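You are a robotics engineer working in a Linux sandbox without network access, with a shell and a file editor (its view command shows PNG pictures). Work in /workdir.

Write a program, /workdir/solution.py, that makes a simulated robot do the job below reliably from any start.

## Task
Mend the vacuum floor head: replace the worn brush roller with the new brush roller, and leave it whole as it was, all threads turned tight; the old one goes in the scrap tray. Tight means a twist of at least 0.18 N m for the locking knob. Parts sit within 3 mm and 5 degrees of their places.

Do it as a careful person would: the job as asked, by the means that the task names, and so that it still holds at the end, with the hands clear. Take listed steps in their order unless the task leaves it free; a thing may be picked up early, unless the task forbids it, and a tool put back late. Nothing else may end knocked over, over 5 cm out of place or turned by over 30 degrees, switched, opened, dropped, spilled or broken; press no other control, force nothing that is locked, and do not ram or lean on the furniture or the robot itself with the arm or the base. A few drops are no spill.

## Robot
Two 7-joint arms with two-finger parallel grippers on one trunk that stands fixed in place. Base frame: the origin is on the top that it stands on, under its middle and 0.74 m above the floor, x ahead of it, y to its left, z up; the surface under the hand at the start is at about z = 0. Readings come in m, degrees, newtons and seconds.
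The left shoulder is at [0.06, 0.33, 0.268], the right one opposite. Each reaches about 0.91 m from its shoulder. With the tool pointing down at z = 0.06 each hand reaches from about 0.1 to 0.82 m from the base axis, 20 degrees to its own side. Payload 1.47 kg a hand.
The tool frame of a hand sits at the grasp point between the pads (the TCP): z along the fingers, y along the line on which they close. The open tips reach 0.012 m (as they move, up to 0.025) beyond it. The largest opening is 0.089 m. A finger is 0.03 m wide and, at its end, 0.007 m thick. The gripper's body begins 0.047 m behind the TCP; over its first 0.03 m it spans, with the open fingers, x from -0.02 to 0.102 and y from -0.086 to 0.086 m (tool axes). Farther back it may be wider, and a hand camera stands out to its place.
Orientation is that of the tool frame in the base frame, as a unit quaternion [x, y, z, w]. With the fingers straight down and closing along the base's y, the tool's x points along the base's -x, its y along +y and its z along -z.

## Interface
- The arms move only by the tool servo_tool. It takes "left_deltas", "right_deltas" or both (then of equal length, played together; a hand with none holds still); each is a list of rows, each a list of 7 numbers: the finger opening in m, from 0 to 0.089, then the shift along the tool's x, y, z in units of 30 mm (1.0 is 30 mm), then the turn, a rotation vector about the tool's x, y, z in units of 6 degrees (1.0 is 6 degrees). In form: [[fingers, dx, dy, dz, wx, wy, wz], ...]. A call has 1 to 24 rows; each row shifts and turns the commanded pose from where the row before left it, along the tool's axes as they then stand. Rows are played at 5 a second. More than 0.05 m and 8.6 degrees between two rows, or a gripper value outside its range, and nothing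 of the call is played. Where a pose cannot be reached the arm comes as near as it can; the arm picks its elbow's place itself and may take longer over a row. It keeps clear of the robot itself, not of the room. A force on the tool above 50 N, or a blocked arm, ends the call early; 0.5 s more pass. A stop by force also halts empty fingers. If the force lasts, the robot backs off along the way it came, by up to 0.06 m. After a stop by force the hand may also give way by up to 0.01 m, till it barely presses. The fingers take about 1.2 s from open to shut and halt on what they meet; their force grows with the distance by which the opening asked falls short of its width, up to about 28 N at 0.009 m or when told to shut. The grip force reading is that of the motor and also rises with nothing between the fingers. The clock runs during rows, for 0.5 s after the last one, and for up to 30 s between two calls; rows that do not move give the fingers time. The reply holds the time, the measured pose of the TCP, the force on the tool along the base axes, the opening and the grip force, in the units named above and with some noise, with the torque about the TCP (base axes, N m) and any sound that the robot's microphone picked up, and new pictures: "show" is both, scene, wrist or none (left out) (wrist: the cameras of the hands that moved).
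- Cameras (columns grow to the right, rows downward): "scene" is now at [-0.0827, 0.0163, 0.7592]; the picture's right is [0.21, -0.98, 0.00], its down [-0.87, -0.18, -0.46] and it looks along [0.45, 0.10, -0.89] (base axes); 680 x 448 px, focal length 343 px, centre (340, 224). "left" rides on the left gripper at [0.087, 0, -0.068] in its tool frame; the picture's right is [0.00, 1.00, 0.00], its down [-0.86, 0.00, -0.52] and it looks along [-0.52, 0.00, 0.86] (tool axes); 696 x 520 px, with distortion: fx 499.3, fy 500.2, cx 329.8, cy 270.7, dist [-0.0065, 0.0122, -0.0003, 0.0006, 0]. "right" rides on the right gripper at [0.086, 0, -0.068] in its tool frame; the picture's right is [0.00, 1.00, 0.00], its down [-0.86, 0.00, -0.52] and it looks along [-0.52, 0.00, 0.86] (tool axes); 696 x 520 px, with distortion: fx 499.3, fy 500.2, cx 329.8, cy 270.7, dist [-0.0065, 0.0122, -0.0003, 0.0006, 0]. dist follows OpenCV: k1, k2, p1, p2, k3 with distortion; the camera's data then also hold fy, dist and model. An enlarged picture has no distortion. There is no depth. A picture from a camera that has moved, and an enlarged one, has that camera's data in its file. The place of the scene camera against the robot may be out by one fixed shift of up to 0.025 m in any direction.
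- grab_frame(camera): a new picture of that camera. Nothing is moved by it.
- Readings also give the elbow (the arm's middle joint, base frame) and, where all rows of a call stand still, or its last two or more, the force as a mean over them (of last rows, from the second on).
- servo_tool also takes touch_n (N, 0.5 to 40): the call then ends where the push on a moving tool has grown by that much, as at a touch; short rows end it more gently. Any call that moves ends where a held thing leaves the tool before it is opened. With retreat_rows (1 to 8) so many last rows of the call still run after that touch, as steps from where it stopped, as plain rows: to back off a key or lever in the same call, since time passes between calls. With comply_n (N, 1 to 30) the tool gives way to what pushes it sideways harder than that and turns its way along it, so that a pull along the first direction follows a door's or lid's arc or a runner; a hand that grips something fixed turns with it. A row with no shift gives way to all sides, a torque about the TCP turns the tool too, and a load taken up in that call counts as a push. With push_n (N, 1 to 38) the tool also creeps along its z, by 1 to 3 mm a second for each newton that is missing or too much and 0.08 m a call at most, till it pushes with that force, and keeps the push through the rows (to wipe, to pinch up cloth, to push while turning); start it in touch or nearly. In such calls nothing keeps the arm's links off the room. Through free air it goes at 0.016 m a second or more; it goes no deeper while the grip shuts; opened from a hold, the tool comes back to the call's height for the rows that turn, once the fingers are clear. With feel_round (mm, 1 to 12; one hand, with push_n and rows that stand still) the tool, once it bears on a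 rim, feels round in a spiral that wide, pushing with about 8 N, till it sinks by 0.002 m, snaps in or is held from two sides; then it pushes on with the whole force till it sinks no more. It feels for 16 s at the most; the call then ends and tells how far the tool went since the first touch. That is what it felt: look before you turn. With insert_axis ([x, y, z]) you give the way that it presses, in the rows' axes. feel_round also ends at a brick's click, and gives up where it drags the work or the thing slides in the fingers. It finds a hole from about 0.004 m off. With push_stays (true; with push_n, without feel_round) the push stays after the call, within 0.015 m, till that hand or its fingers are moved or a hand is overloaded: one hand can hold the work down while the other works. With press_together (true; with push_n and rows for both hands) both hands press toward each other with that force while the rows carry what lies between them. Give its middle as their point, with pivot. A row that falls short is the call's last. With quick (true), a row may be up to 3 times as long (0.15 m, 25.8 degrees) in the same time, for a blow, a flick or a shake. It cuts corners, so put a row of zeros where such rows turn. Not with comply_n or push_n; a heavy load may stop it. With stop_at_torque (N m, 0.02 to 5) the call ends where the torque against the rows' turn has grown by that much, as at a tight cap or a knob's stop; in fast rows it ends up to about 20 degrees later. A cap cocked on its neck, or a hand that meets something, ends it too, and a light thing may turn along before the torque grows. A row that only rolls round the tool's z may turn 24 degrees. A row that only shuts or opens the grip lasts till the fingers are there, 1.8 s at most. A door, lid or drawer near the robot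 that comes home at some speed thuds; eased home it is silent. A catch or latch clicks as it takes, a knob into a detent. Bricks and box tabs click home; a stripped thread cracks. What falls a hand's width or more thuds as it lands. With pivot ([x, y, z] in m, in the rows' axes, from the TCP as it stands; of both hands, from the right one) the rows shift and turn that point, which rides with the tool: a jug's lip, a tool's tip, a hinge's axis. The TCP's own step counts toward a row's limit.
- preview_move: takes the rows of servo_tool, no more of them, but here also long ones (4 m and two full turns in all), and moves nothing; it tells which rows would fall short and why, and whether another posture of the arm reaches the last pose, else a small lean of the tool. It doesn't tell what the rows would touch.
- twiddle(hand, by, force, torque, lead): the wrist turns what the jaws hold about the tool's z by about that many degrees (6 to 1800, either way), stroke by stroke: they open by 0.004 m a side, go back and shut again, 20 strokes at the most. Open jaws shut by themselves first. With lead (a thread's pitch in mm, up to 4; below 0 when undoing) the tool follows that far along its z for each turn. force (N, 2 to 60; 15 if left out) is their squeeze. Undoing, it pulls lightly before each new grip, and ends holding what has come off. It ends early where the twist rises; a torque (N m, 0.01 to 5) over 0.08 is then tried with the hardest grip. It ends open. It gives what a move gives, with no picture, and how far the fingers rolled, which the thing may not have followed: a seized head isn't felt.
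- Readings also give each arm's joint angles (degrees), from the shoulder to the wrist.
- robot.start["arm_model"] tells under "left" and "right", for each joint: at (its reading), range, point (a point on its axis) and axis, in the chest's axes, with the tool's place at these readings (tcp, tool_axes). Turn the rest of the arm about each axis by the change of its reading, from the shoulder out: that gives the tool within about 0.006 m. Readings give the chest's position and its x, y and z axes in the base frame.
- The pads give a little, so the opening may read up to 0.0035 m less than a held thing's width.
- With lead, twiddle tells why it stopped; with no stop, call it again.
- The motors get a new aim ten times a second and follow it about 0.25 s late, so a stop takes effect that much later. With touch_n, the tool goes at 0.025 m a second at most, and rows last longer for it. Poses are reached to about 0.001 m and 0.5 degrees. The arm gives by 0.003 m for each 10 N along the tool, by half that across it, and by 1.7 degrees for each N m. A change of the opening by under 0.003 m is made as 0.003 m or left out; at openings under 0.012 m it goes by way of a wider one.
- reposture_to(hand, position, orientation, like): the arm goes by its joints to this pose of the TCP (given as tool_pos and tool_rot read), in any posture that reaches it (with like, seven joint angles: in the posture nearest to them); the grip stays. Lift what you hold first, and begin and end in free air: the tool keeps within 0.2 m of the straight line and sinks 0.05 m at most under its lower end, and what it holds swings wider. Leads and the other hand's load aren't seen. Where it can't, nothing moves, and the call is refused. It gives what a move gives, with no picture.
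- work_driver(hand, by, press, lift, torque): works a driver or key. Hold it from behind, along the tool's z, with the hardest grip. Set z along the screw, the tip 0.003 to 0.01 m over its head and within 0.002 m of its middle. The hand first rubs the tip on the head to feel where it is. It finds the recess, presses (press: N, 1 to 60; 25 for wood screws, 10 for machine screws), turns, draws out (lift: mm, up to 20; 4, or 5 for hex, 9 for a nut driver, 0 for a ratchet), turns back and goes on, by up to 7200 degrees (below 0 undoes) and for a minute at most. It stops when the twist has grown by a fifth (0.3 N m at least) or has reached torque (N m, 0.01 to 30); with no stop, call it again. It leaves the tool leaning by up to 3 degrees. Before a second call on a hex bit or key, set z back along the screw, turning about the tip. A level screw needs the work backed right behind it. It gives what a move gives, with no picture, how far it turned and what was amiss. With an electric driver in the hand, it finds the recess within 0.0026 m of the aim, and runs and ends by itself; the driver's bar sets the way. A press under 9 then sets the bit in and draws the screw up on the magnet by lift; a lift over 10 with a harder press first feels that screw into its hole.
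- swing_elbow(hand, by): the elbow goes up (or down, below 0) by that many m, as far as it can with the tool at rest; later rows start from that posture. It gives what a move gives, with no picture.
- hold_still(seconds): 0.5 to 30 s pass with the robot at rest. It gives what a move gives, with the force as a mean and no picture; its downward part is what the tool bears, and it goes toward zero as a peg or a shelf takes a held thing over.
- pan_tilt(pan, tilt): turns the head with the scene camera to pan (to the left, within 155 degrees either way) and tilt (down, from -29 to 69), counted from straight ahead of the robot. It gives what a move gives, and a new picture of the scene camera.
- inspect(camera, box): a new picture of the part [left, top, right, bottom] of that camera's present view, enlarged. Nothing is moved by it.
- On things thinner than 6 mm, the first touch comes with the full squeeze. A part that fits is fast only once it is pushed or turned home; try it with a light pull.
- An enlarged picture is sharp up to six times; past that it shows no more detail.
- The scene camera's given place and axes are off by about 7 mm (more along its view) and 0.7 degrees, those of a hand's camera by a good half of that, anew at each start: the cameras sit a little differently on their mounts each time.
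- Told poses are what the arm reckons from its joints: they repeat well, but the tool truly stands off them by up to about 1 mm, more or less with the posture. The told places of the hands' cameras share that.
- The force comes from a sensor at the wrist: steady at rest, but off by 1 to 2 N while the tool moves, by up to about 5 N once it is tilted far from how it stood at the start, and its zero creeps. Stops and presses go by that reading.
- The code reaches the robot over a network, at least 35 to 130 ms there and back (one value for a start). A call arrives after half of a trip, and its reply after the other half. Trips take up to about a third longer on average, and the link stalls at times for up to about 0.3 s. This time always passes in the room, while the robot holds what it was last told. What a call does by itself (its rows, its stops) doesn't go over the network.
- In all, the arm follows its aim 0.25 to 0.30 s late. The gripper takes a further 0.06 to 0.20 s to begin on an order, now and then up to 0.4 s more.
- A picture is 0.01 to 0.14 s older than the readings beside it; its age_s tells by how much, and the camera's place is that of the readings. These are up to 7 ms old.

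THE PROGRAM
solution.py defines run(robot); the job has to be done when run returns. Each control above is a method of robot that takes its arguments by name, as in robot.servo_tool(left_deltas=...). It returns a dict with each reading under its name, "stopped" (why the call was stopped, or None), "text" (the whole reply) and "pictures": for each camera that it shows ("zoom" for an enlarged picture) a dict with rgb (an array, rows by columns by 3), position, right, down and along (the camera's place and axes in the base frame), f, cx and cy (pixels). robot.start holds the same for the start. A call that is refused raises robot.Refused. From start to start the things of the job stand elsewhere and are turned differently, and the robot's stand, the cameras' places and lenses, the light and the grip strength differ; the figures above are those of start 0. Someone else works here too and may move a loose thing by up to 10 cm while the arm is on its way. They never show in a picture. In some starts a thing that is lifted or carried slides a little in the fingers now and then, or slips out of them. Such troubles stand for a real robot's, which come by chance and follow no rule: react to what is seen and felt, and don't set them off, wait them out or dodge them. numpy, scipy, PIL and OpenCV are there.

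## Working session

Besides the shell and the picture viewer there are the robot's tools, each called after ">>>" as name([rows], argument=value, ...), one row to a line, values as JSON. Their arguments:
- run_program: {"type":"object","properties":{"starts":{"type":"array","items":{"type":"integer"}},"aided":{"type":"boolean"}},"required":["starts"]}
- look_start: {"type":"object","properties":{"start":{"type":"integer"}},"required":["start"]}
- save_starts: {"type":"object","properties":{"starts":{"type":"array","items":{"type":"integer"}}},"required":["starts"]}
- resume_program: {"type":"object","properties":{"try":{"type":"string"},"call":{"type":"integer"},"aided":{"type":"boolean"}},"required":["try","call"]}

Start 0 reads:
time_s: 0.0
left_tool_pos: [0.4776, 0.3906, 0.2544]
left_tool_rot: [0.0, 1.0, 0.0, 0.0]
left_contact_force: [0.1, -0.1, 0.0]
left_moment: [0.02, 0.01, 0.01]
left_finger_gap: 0.0887
left_grasp_force: 0.1
left_joint angles: [-54.3, -13.9, 42.4, 123.2, 10.1, 67.4, 163.3]
left_elbow: [0.07, 0.2831, 0.5618]
right_tool_pos: [0.4523, -0.1005, 0.2602]
right_tool_rot: [0.0, 1.0, 0.0, 0.001]
right_contact_force: [0.1, 0.1, 0.0]
right_moment: [-0.01, 0.01, 0.0]
right_finger_gap: 0.0887
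right_grasp_force: 0.2
right_joint angles: [30.3, -4.0, 0.1, 116.1, -0.1, 67.9, -149.6]
right_elbow: [0.0869, -0.3141, 0.5643]
chest position: [0.0001, -0.0, 0.2679]
chest axes: [[1.0, 0.0, 0.0], [0.0, 1.0, 0.0], [0.0, 0.0, 1.0]]
head pan, tilt: [11.9, 62.5]
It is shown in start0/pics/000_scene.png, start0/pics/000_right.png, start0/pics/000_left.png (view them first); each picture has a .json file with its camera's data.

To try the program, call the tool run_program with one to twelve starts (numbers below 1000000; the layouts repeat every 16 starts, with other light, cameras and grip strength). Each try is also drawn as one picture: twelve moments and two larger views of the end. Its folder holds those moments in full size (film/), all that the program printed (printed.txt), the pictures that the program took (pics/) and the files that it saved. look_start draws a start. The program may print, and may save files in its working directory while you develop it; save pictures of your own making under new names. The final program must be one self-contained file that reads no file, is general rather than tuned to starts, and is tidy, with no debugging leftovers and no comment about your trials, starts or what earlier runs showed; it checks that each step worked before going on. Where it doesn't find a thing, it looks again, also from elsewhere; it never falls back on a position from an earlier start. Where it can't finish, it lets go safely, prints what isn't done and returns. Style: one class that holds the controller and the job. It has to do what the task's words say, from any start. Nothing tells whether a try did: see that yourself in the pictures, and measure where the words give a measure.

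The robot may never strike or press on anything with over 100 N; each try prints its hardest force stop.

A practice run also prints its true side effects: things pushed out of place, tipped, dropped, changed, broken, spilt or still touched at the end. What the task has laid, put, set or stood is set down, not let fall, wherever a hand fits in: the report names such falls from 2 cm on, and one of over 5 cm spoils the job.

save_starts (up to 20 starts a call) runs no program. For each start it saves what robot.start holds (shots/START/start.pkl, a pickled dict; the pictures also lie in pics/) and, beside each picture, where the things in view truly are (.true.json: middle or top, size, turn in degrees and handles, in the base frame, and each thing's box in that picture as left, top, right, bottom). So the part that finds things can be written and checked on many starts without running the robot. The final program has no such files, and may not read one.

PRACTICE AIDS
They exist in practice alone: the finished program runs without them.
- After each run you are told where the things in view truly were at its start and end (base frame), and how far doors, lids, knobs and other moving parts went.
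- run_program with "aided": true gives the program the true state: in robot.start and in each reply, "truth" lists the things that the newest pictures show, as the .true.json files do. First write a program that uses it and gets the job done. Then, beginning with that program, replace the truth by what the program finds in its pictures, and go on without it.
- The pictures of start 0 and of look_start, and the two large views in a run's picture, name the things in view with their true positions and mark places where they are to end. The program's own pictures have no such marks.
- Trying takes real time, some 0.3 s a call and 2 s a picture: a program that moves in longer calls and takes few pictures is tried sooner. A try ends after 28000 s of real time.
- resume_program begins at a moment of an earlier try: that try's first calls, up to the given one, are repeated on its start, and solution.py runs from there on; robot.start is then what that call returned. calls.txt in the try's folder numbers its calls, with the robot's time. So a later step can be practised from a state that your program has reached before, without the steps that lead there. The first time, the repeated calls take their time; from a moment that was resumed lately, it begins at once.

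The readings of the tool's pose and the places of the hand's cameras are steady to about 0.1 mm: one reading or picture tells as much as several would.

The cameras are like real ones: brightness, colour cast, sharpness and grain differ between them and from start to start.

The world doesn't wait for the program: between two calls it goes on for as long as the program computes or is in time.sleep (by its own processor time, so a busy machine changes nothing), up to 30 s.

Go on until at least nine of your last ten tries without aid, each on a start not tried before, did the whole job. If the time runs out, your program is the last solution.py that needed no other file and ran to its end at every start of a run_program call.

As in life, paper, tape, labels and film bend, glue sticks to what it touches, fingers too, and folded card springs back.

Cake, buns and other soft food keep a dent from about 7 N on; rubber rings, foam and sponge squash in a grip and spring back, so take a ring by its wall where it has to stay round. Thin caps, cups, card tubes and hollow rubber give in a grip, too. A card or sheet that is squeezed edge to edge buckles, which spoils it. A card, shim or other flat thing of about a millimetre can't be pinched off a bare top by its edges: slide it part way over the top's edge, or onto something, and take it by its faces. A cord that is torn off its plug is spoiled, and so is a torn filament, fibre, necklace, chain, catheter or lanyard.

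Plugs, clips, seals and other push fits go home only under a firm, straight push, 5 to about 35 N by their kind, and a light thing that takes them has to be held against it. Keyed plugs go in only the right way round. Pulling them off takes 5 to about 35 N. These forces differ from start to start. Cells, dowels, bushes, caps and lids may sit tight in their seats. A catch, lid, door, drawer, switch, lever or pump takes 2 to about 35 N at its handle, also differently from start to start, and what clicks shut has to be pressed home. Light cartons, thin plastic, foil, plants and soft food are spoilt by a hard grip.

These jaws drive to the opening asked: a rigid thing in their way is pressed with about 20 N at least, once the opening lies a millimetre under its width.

```bash
cd /workdir; ls -laR . | head -50; cat start0/pics/*.json
```

```text
.:
total 16
drwxr-xr-x  4 agent agent 4096 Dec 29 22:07 .
drwxr-xr-x 22 root  root  4096 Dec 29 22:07 ..
drwxr-xr-x  2 agent agent 4096 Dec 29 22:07 pics
drwxr-xr-x  3 agent agent 4096 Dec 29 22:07 start0

./pics:
total 8
drwxr-xr-x 2 agent agent 4096 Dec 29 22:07 .
drwxr-xr-x 4 agent agent 4096 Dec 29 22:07 ..

./start0:
total 12
drwxr-xr-x 3 agent agent 4096 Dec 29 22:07 .
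drwxr-xr-x 4 agent agent 4096 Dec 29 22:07 ..
drwxr-xr-x 2 agent agent 4096 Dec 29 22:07 pics

./start0/pics:
total 1284
drwxr-xr-x 2 agent agent   4096 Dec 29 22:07 .
drwxr-xr-x 3 agent agent   4096 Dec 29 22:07 ..
-rw-r--r-- 1 agent agent    272 Jan  1  1970 000_left.json
-rw-r--r-- 1 agent agent 427852 Jan  1  1970 000_left.png
-rw-r--r-- 1 agent agent    275 Jan  1  1970 000_right.json
-rw-r--r-- 1 agent agent 417582 Jan  1  1970 000_right.png
-rw-r--r-- 1 agent agent    198 Jan  1  1970 000_scene.json
-rw-r--r-- 1 agent agent 443366 Jan  1  1970 000_scene.png
{"position": [0.3908, 0.3898, 0.3226], "right": [0.0002, 1.0, -0.0004], "down": [0.8556, 0.0, 0.5177], "along": [0.5177, -0.0005, -0.8556], "f": 499.3, "cx": 329.8, "cy": 270.7, "fy": 500.2, "dist": [-0.0065, 0.0122, -0.0003, 0.0006, 0], "model": "radial", "age_s": 0.028}{"position": [0.3666, -0.1004, 0.3288], "right": [0.0008, 1.0, -0.0009], "down": [0.8554, -0.0001, 0.518], "along": [0.518, -0.0012, -0.8554], "f": 499.3, "cx": 329.8, "cy": 270.7, "fy": 500.2, "dist": [-0.0065, 0.0122, -0.0003, 0.0006, 0], "model": "radial", "age_s": 0.029}{"position": [-0.0827, 0.0163, 0.7592], "right": [0.2059, -0.9786, 0.0], "down": [-0.8682, -0.1827, -0.4614], "along": [0.4515, 0.095, -0.8872], "f": 343.4, "cx": 340.0, "cy": 224.0, "age_s": 0.034}
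```

View /workdir/start0/pics/000_scene.png

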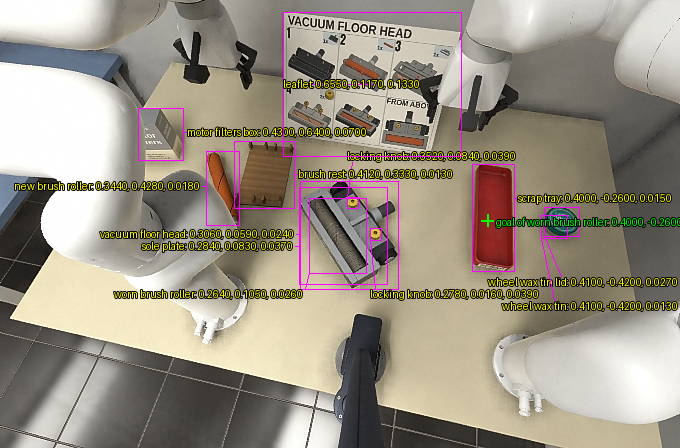

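View /workdir/start0/pics/000_right.png

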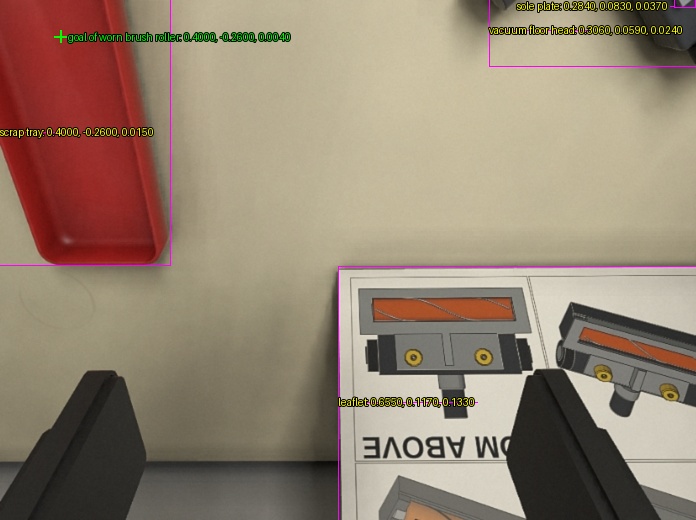

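View /workdir/start0/pics/000_left.png

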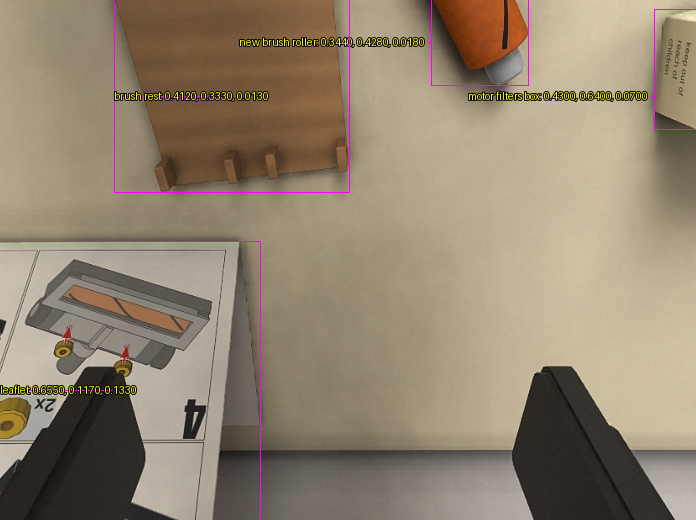

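>>> save_starts(starts=[0,1,2,3,4,5,6,7,8,9,10,11,12,13,14,15])

```text
shots/0: start.pkl, pics/000_scene.true.json, pics/000_right.true.json, pics/000_left.true.json
shots/1: start.pkl, pics/000_scene.true.json, pics/000_right.true.json, pics/000_left.true.json
shots/2: start.pkl, pics/000_scene.true.json, pics/000_right.true.json, pics/000_left.true.json
shots/3: start.pkl, pics/000_scene.true.json, pics/000_right.true.json, pics/000_left.true.json
shots/4: start.pkl, pics/000_scene.true.json, pics/000_right.true.json, pics/000_left.true.json
shots/5: start.pkl, pics/000_scene.true.json, pics/000_right.true.json, pics/000_left.true.json
shots/6: start.pkl, pics/000_scene.true.json, pics/000_right.true.json, pics/000_left.true.json
shots/7: start.pkl, pics/000_scene.true.json, pics/000_right.true.json, pics/000_left.true.json
shots/8: start.pkl, pics/000_scene.true.json, pics/000_right.true.json, pics/000_left.true.json
shots/9: start.pkl, pics/000_scene.true.json, pics/000_right.true.json, pics/000_left.true.json
shots/10: start.pkl, pics/000_scene.true.json, pics/000_right.true.json, pics/000_left.true.json
shots/11: start.pkl, pics/000_scene.true.json, pics/000_right.true.json, pics/000_left.true.json
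shots/12: start.pkl, pics/000_scene.true.json, pics/000_right.true.json, pics/000_left.true.json
shots/13: start.pkl, pics/000_scene.true.json, pics/000_right.true.json, pics/000_left.true.json
shots/14: start.pkl, pics/000_scene.true.json, pics/000_right.true.json, pics/000_left.true.json
shots/15: start.pkl, pics/000_scene.true.json, pics/000_right.true.json, pics/000_left.true.json
```

>>> look_start(start=1)

```text
time_s: 0.0
left_tool_pos: [0.3936, 0.2431, 0.3145]
left_tool_rot: [0.0, 1.0, 0.001, 0.001]
left_contact_force: [0.0, 0.0, 0.0]
left_moment: [0.01, 0.0, 0.0]
left_finger_gap: 0.0888
left_grasp_force: 0.0
left_joint angles: [81.4, -44.7, -46.3, 125.7, -30.8, 88.8, -134.5]
left_elbow: [0.071, 0.5141, 0.502]
right_tool_pos: [0.3887, -0.0438, 0.3262]
right_tool_rot: [-0.002, 1.0, 0.0, -0.001]
right_contact_force: [0.1, 0.0, -0.1]
right_moment: [0.0, 0.02, 0.0]
right_finger_gap: 0.0888
right_grasp_force: 0.1
right_joint angles: [36.7, -8.4, 3.9, 109.9, 0.6, 78.6, -139.7]
right_elbow: [0.0649, -0.322, 0.5661]
chest position: [0.0001, -0.0002, 0.268]
chest axes: [[1.0, 0.0, 0.0], [0.0, 1.0, 0.0], [0.0, 0.0, 1.0]]
head pan, tilt: [6.7, 60.2]
pictures: runs/002_start1/pics/000_scene.png, runs/002_start1/pics/000_right.png, runs/002_start1/pics/000_left.png
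```

```bash
cd /workdir; cat shots/0/pics/000_scene.true.json; echo; python3 -c "
import pickle
d=pickle.load(open('shots/0/start.pkl','rb'))
for k,v in d.items():
    if k=='pictures':
        for c,p in v.items(): print(c,{a:(b if a!='rgb' else b.shape) for a,b in p.items()})
    else: print(k,v)
"; nproc; free -g; python3 -V; pip list 2>/dev/null
```

```text
{"time_s": 0.0, "things": [{"name": "vacuum floor head", "centre": [0.306, 0.059, 0.024], "size": [0.25, 0.195, 0.048], "yaw": -137.0, "tilt": 0, "foot_top_z": [0.0, 0.049], "box": [300, 181, 398, 289]}, {"name": "new brush roller", "centre": [0.344, 0.428, 0.018], "size": [0.24, 0.036, 0.036], "yaw": -146.0, "tilt": 0, "foot_top_z": [0.0, 0.036], "box": [206, 151, 239, 225]}, {"name": "sole plate", "centre": [0.284, 0.083, 0.037], "size": [0.25, 0.128, 0.018], "yaw": -137.0, "tilt": 0, "foot_top_z": [0.028, 0.046], "box": [299, 187, 387, 284]}, {"name": "locking knob", "centre": [0.352, 0.084, 0.039], "size": [0.026, 0.025, 0.014], "yaw": -137.0, "tilt": 0, "foot_top_z": [0.032, 0.046], "box": [347, 197, 358, 208]}, {"name": "locking knob", "centre": [0.278, 0.016, 0.039], "size": [0.026, 0.025, 0.014], "yaw": -137.0, "tilt": 0, "foot_top_z": [0.032, 0.046], "box": [370, 228, 381, 240]}, {"name": "worn brush roller", "centre": [0.264, 0.105, 0.026], "size": [0.24, 0.036, 0.036], "yaw": -137.0, "tilt": 3, "foot_top_z": [0.007, 0.045], "box": [309, 198, 366, 273]}, {"name": "scrap tray", "top": [0.4, -0.26, 0.004], "size": [0.072, 0.268], "yaw": -90.0}, {"name": "brush rest", "centre": [0.412, 0.333, 0.013], "size": [0.122, 0.194, 0.026], "yaw": -84.0, "tilt": 0, "foot_top_z": [0.0, 0.026], "box": [234, 141, 294, 208]}, {"name": "scrap tray", "centre": [0.4, -0.26, 0.015], "size": [0.085, 0.28, 0.03], "yaw": -90.0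, "tilt": 0, "foot_top_z": [0.0, 0.03], "box": [472, 164, 514, 271]}, {"name": "motor filters box", "centre": [0.43, 0.64, 0.07], "size": [0.1, 0.055, 0.14], "yaw": -78.0, "tilt": 0, "foot_top_z": [0.0, 0.14], "box": [138, 108, 183, 160]}, {"name": "leaflet", "centre": [0.655, 0.117, 0.133], "size": [0.42, 0.193, 0.265], "yaw": -90.0, "tilt": 0, "foot_top_z": [0.0, 0.265], "box": [283, 12, 461, 156]}, {"name": "wheel wax tin lid", "centre": [0.41, -0.42, 0.027], "size": [0.074, 0.074, 0.002], "yaw": -90.0, "tilt": 0, "foot_top_z": [0.026, 0.028], "box": [544, 207, 579, 236]}, {"name": "wheel wax tin", "centre": [0.41, -0.42, 0.013], "size": [0.072, 0.072, 0.025], "yaw": -90.0, "tilt": 0, "foot_top_z": [0.0, 0.025], "box": [541, 215, 567, 238]}]}
stopped None
text time_s: 0.0
left_tool_pos: [0.4776, 0.3906, 0.2544]
left_tool_rot: [0.0, 1.0, 0.0, 0.0]
left_contact_force: [0.1, -0.1, 0.0]
left_moment: [0.02, 0.01, 0.01]
left_finger_gap: 0.0887
left_grasp_force: 0.1
left_joint angles: [-54.3, -13.9, 42.4, 123.2, 10.1, 67.4, 163.3]
left_elbow: [0.07, 0.2831, 0.5618]
right_tool_pos: [0.4523, -0.1005, 0.2602]
right_tool_rot: [0.0, 1.0, 0.0, 0.001]
right_contact_force: [0.1, 0.1, 0.0]
right_moment: [-0.01, 0.01, 0.0]
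right_finger_gap: 0.0887
right_grasp_force: 0.2
right_joint angles: [30.3, -4.0, 0.1, 116.1, -0.1, 67.9, -149.6]
right_elbow: [0.0869, -0.3141, 0.5643]
chest position: [0.0001, -0.0, 0.2679]
chest axes: [[1.0, 0.0, 0.0], [0.0, 1.0, 0.0], [0.0, 0.0, 1.0]]
head pan, tilt: [11.9, 62.5]
time_s 0.0
left_tool_pos [0.4776, 0.3906, 0.2544]
left_tool_rot [0.0, 1.0, 0.0, 0.0]
left_contact_force [0.1, -0.1, 0.0]
left_moment [0.02, 0.01, 0.01]
left_finger_gap 0.0887
left_grasp_force 0.1
left_joint angles [-54.3, -13.9, 42.4, 123.2, 10.1, 67.4, 163.3]
left_elbow [0.07, 0.2831, 0.5618]
right_tool_pos [0.4523, -0.1005, 0.2602]
right_tool_rot [0.0, 1.0, 0.0, 0.001]
right_contact_force [0.1, 0.1, 0.0]
right_moment [-0.01, 0.01, 0.0]
right_finger_gap 0.0887
right_grasp_force 0.2
right_joint angles [30.3, -4.0, 0.1, 116.1, -0.1, 67.9, -149.6]
right_elbow [0.0869, -0.3141, 0.5643]
chest position [0.0001, -0.0, 0.2679]
chest axes [[1.0, 0.0, 0.0], [0.0, 1.0, 0.0], [0.0, 0.0, 1.0]]
head pan, tilt [11.9, 62.5]
scene {'position': array([-0.0827,  0.0163,  0.7592]), 'right': array([ 0.2059, -0.9786,  0.    ]), 'down': array([-0.8682, -0.1827, -0.4614]), 'along': array([ 0.4515,  0.095 , -0.8872]), 'f': 343.4, 'cx': 340.0, 'cy': 224.0, 'age_s': 0.034, 'rgb': (448, 680, 3)}
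right {'position': array([ 0.3666, -0.1004,  0.3288]), 'right': array([ 8.e-04,  1.e+00, -9.e-04]), 'down': array([ 8.554e-01, -1.000e-04,  5.180e-01]), 'along': array([ 0.518 , -0.0012, -0.8554]), 'f': 499.3, 'cx': 329.8, 'cy': 270.7, 'fy': 500.2, 'dist': array([-0.0065,  0.0122, -0.0003,  0.0006,  0.    ]), 'model': 'radial', 'age_s': 0.029, 'rgb': (520, 696, 3)}
left {'position': array([0.3908, 0.3898, 0.3226]), 'right': array([ 2.e-04,  1.e+00, -4.e-04]), 'down': array([0.8556, 0.    , 0.5177]), 'along': array([ 5.177e-01, -5.000e-04, -8.556e-01]), 'f': 499.3, 'cx': 329.8, 'cy': 270.7, 'fy': 500.2, 'dist': array([-0.0065,  0.0122, -0.0003,  0.0006,  0.    ]), 'model': 'radial', 'age_s': 0.028, 'rgb': (520, 696, 3)}
arm_model {'left': {'at': [-54.3, -13.86, 42.39, 123.17, 10.11, 67.44, 163.32], 'range': [[-175.0, 175.0], [-116.0, 118.0], [-175.0, 175.0], [-3.0, 181.0], [-175.0, 175.0], [-95.0, 178.0], [-175.0, 175.0]], 'point': [[0.06, 0.33, 0.0], [0.06, 0.33, 0.0], [0.019, 0.273, 0.2845], [0.0697, 0.2829, 0.2938], [0.4048, 0.3689, 0.2331], [0.4048, 0.3689, 0.2331], [0.4776, 0.3906, 0.1361]], 'axis': [[0.0, 0.0, -1.0], [-0.812, 0.5836, 0.0], [0.1398, 0.1945, -0.9709], [-0.2178, 0.9625, 0.1615], [-0.885, -0.2645, 0.3831], [-0.2866, 0.958, -0.0007], [-0.0007, 0.0005, 1.0]], 'slides': [False, False, False, False, False, False, False], 'tcp': [0.4777, 0.3906, -0.0137], 'tool_axes': [[-1.0, 0.0003, -0.0007], [0.0003, 1.0, -0.0005], [0.0007, -0.0005, -1.0]]}, 'right': {'at': [30.27, -4.04, 0.09, 116.13, -0.07, 67.86, -149.59], 'range': [[-175.0, 175.0], [-116.0, 118.0], [-175.0, 175.0], [-3.0, 181.0], [-175.0, 175.0], [-95.0, 178.0], [-175.0, 175.0]], 'point': [[0.06, -0.33, 0.0], [0.06, -0.33, 0.0], [0.0422, -0.3404, 0.2923], [0.0874, -0.3139, 0.296], [0.3864, -0.1388, 0.239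], [0.3864, -0.1388, 0.239], [0.4521, -0.1004, 0.1421]], 'axis': [[0.0, 0.0, 1.0], [-0.5041, 0.8637, 0.0], [-0.0608, -0.0355, 0.9975], [-0.5054, 0.8629, -0.0001], [0.7996, 0.4683, -0.3761], [-0.5058, 0.8627, -0.0012], [0.0013, -0.0006, -1.0]], 'slides': [False, False, False, False, False, False, False], 'tcp': [0.4522, -0.1005, -0.0077], 'tool_axes': [[-1.0, 0.0004, -0.0013], [0.0004, 1.0, -0.0006], [0.0013, -0.0006, -1.0]]}}
2
               total        used        free      shared  buff/cache   available
Mem:               3           0           3           0           0           3
Swap:              0           0           0
Python 3.13.15
```

```bash
cd /workdir; python3 -c "
from PIL import Image
for g in range(4):
    W=Image.new('RGB',(1360,896))
    for i in range(4):
        W.paste(Image.open(f'shots/{g*4+i}/pics/000_scene.png'),((i%2)*680,(i//2)*448))
    W.save(f'pics/m{g}.png')
"
```

```text
(no output)
```

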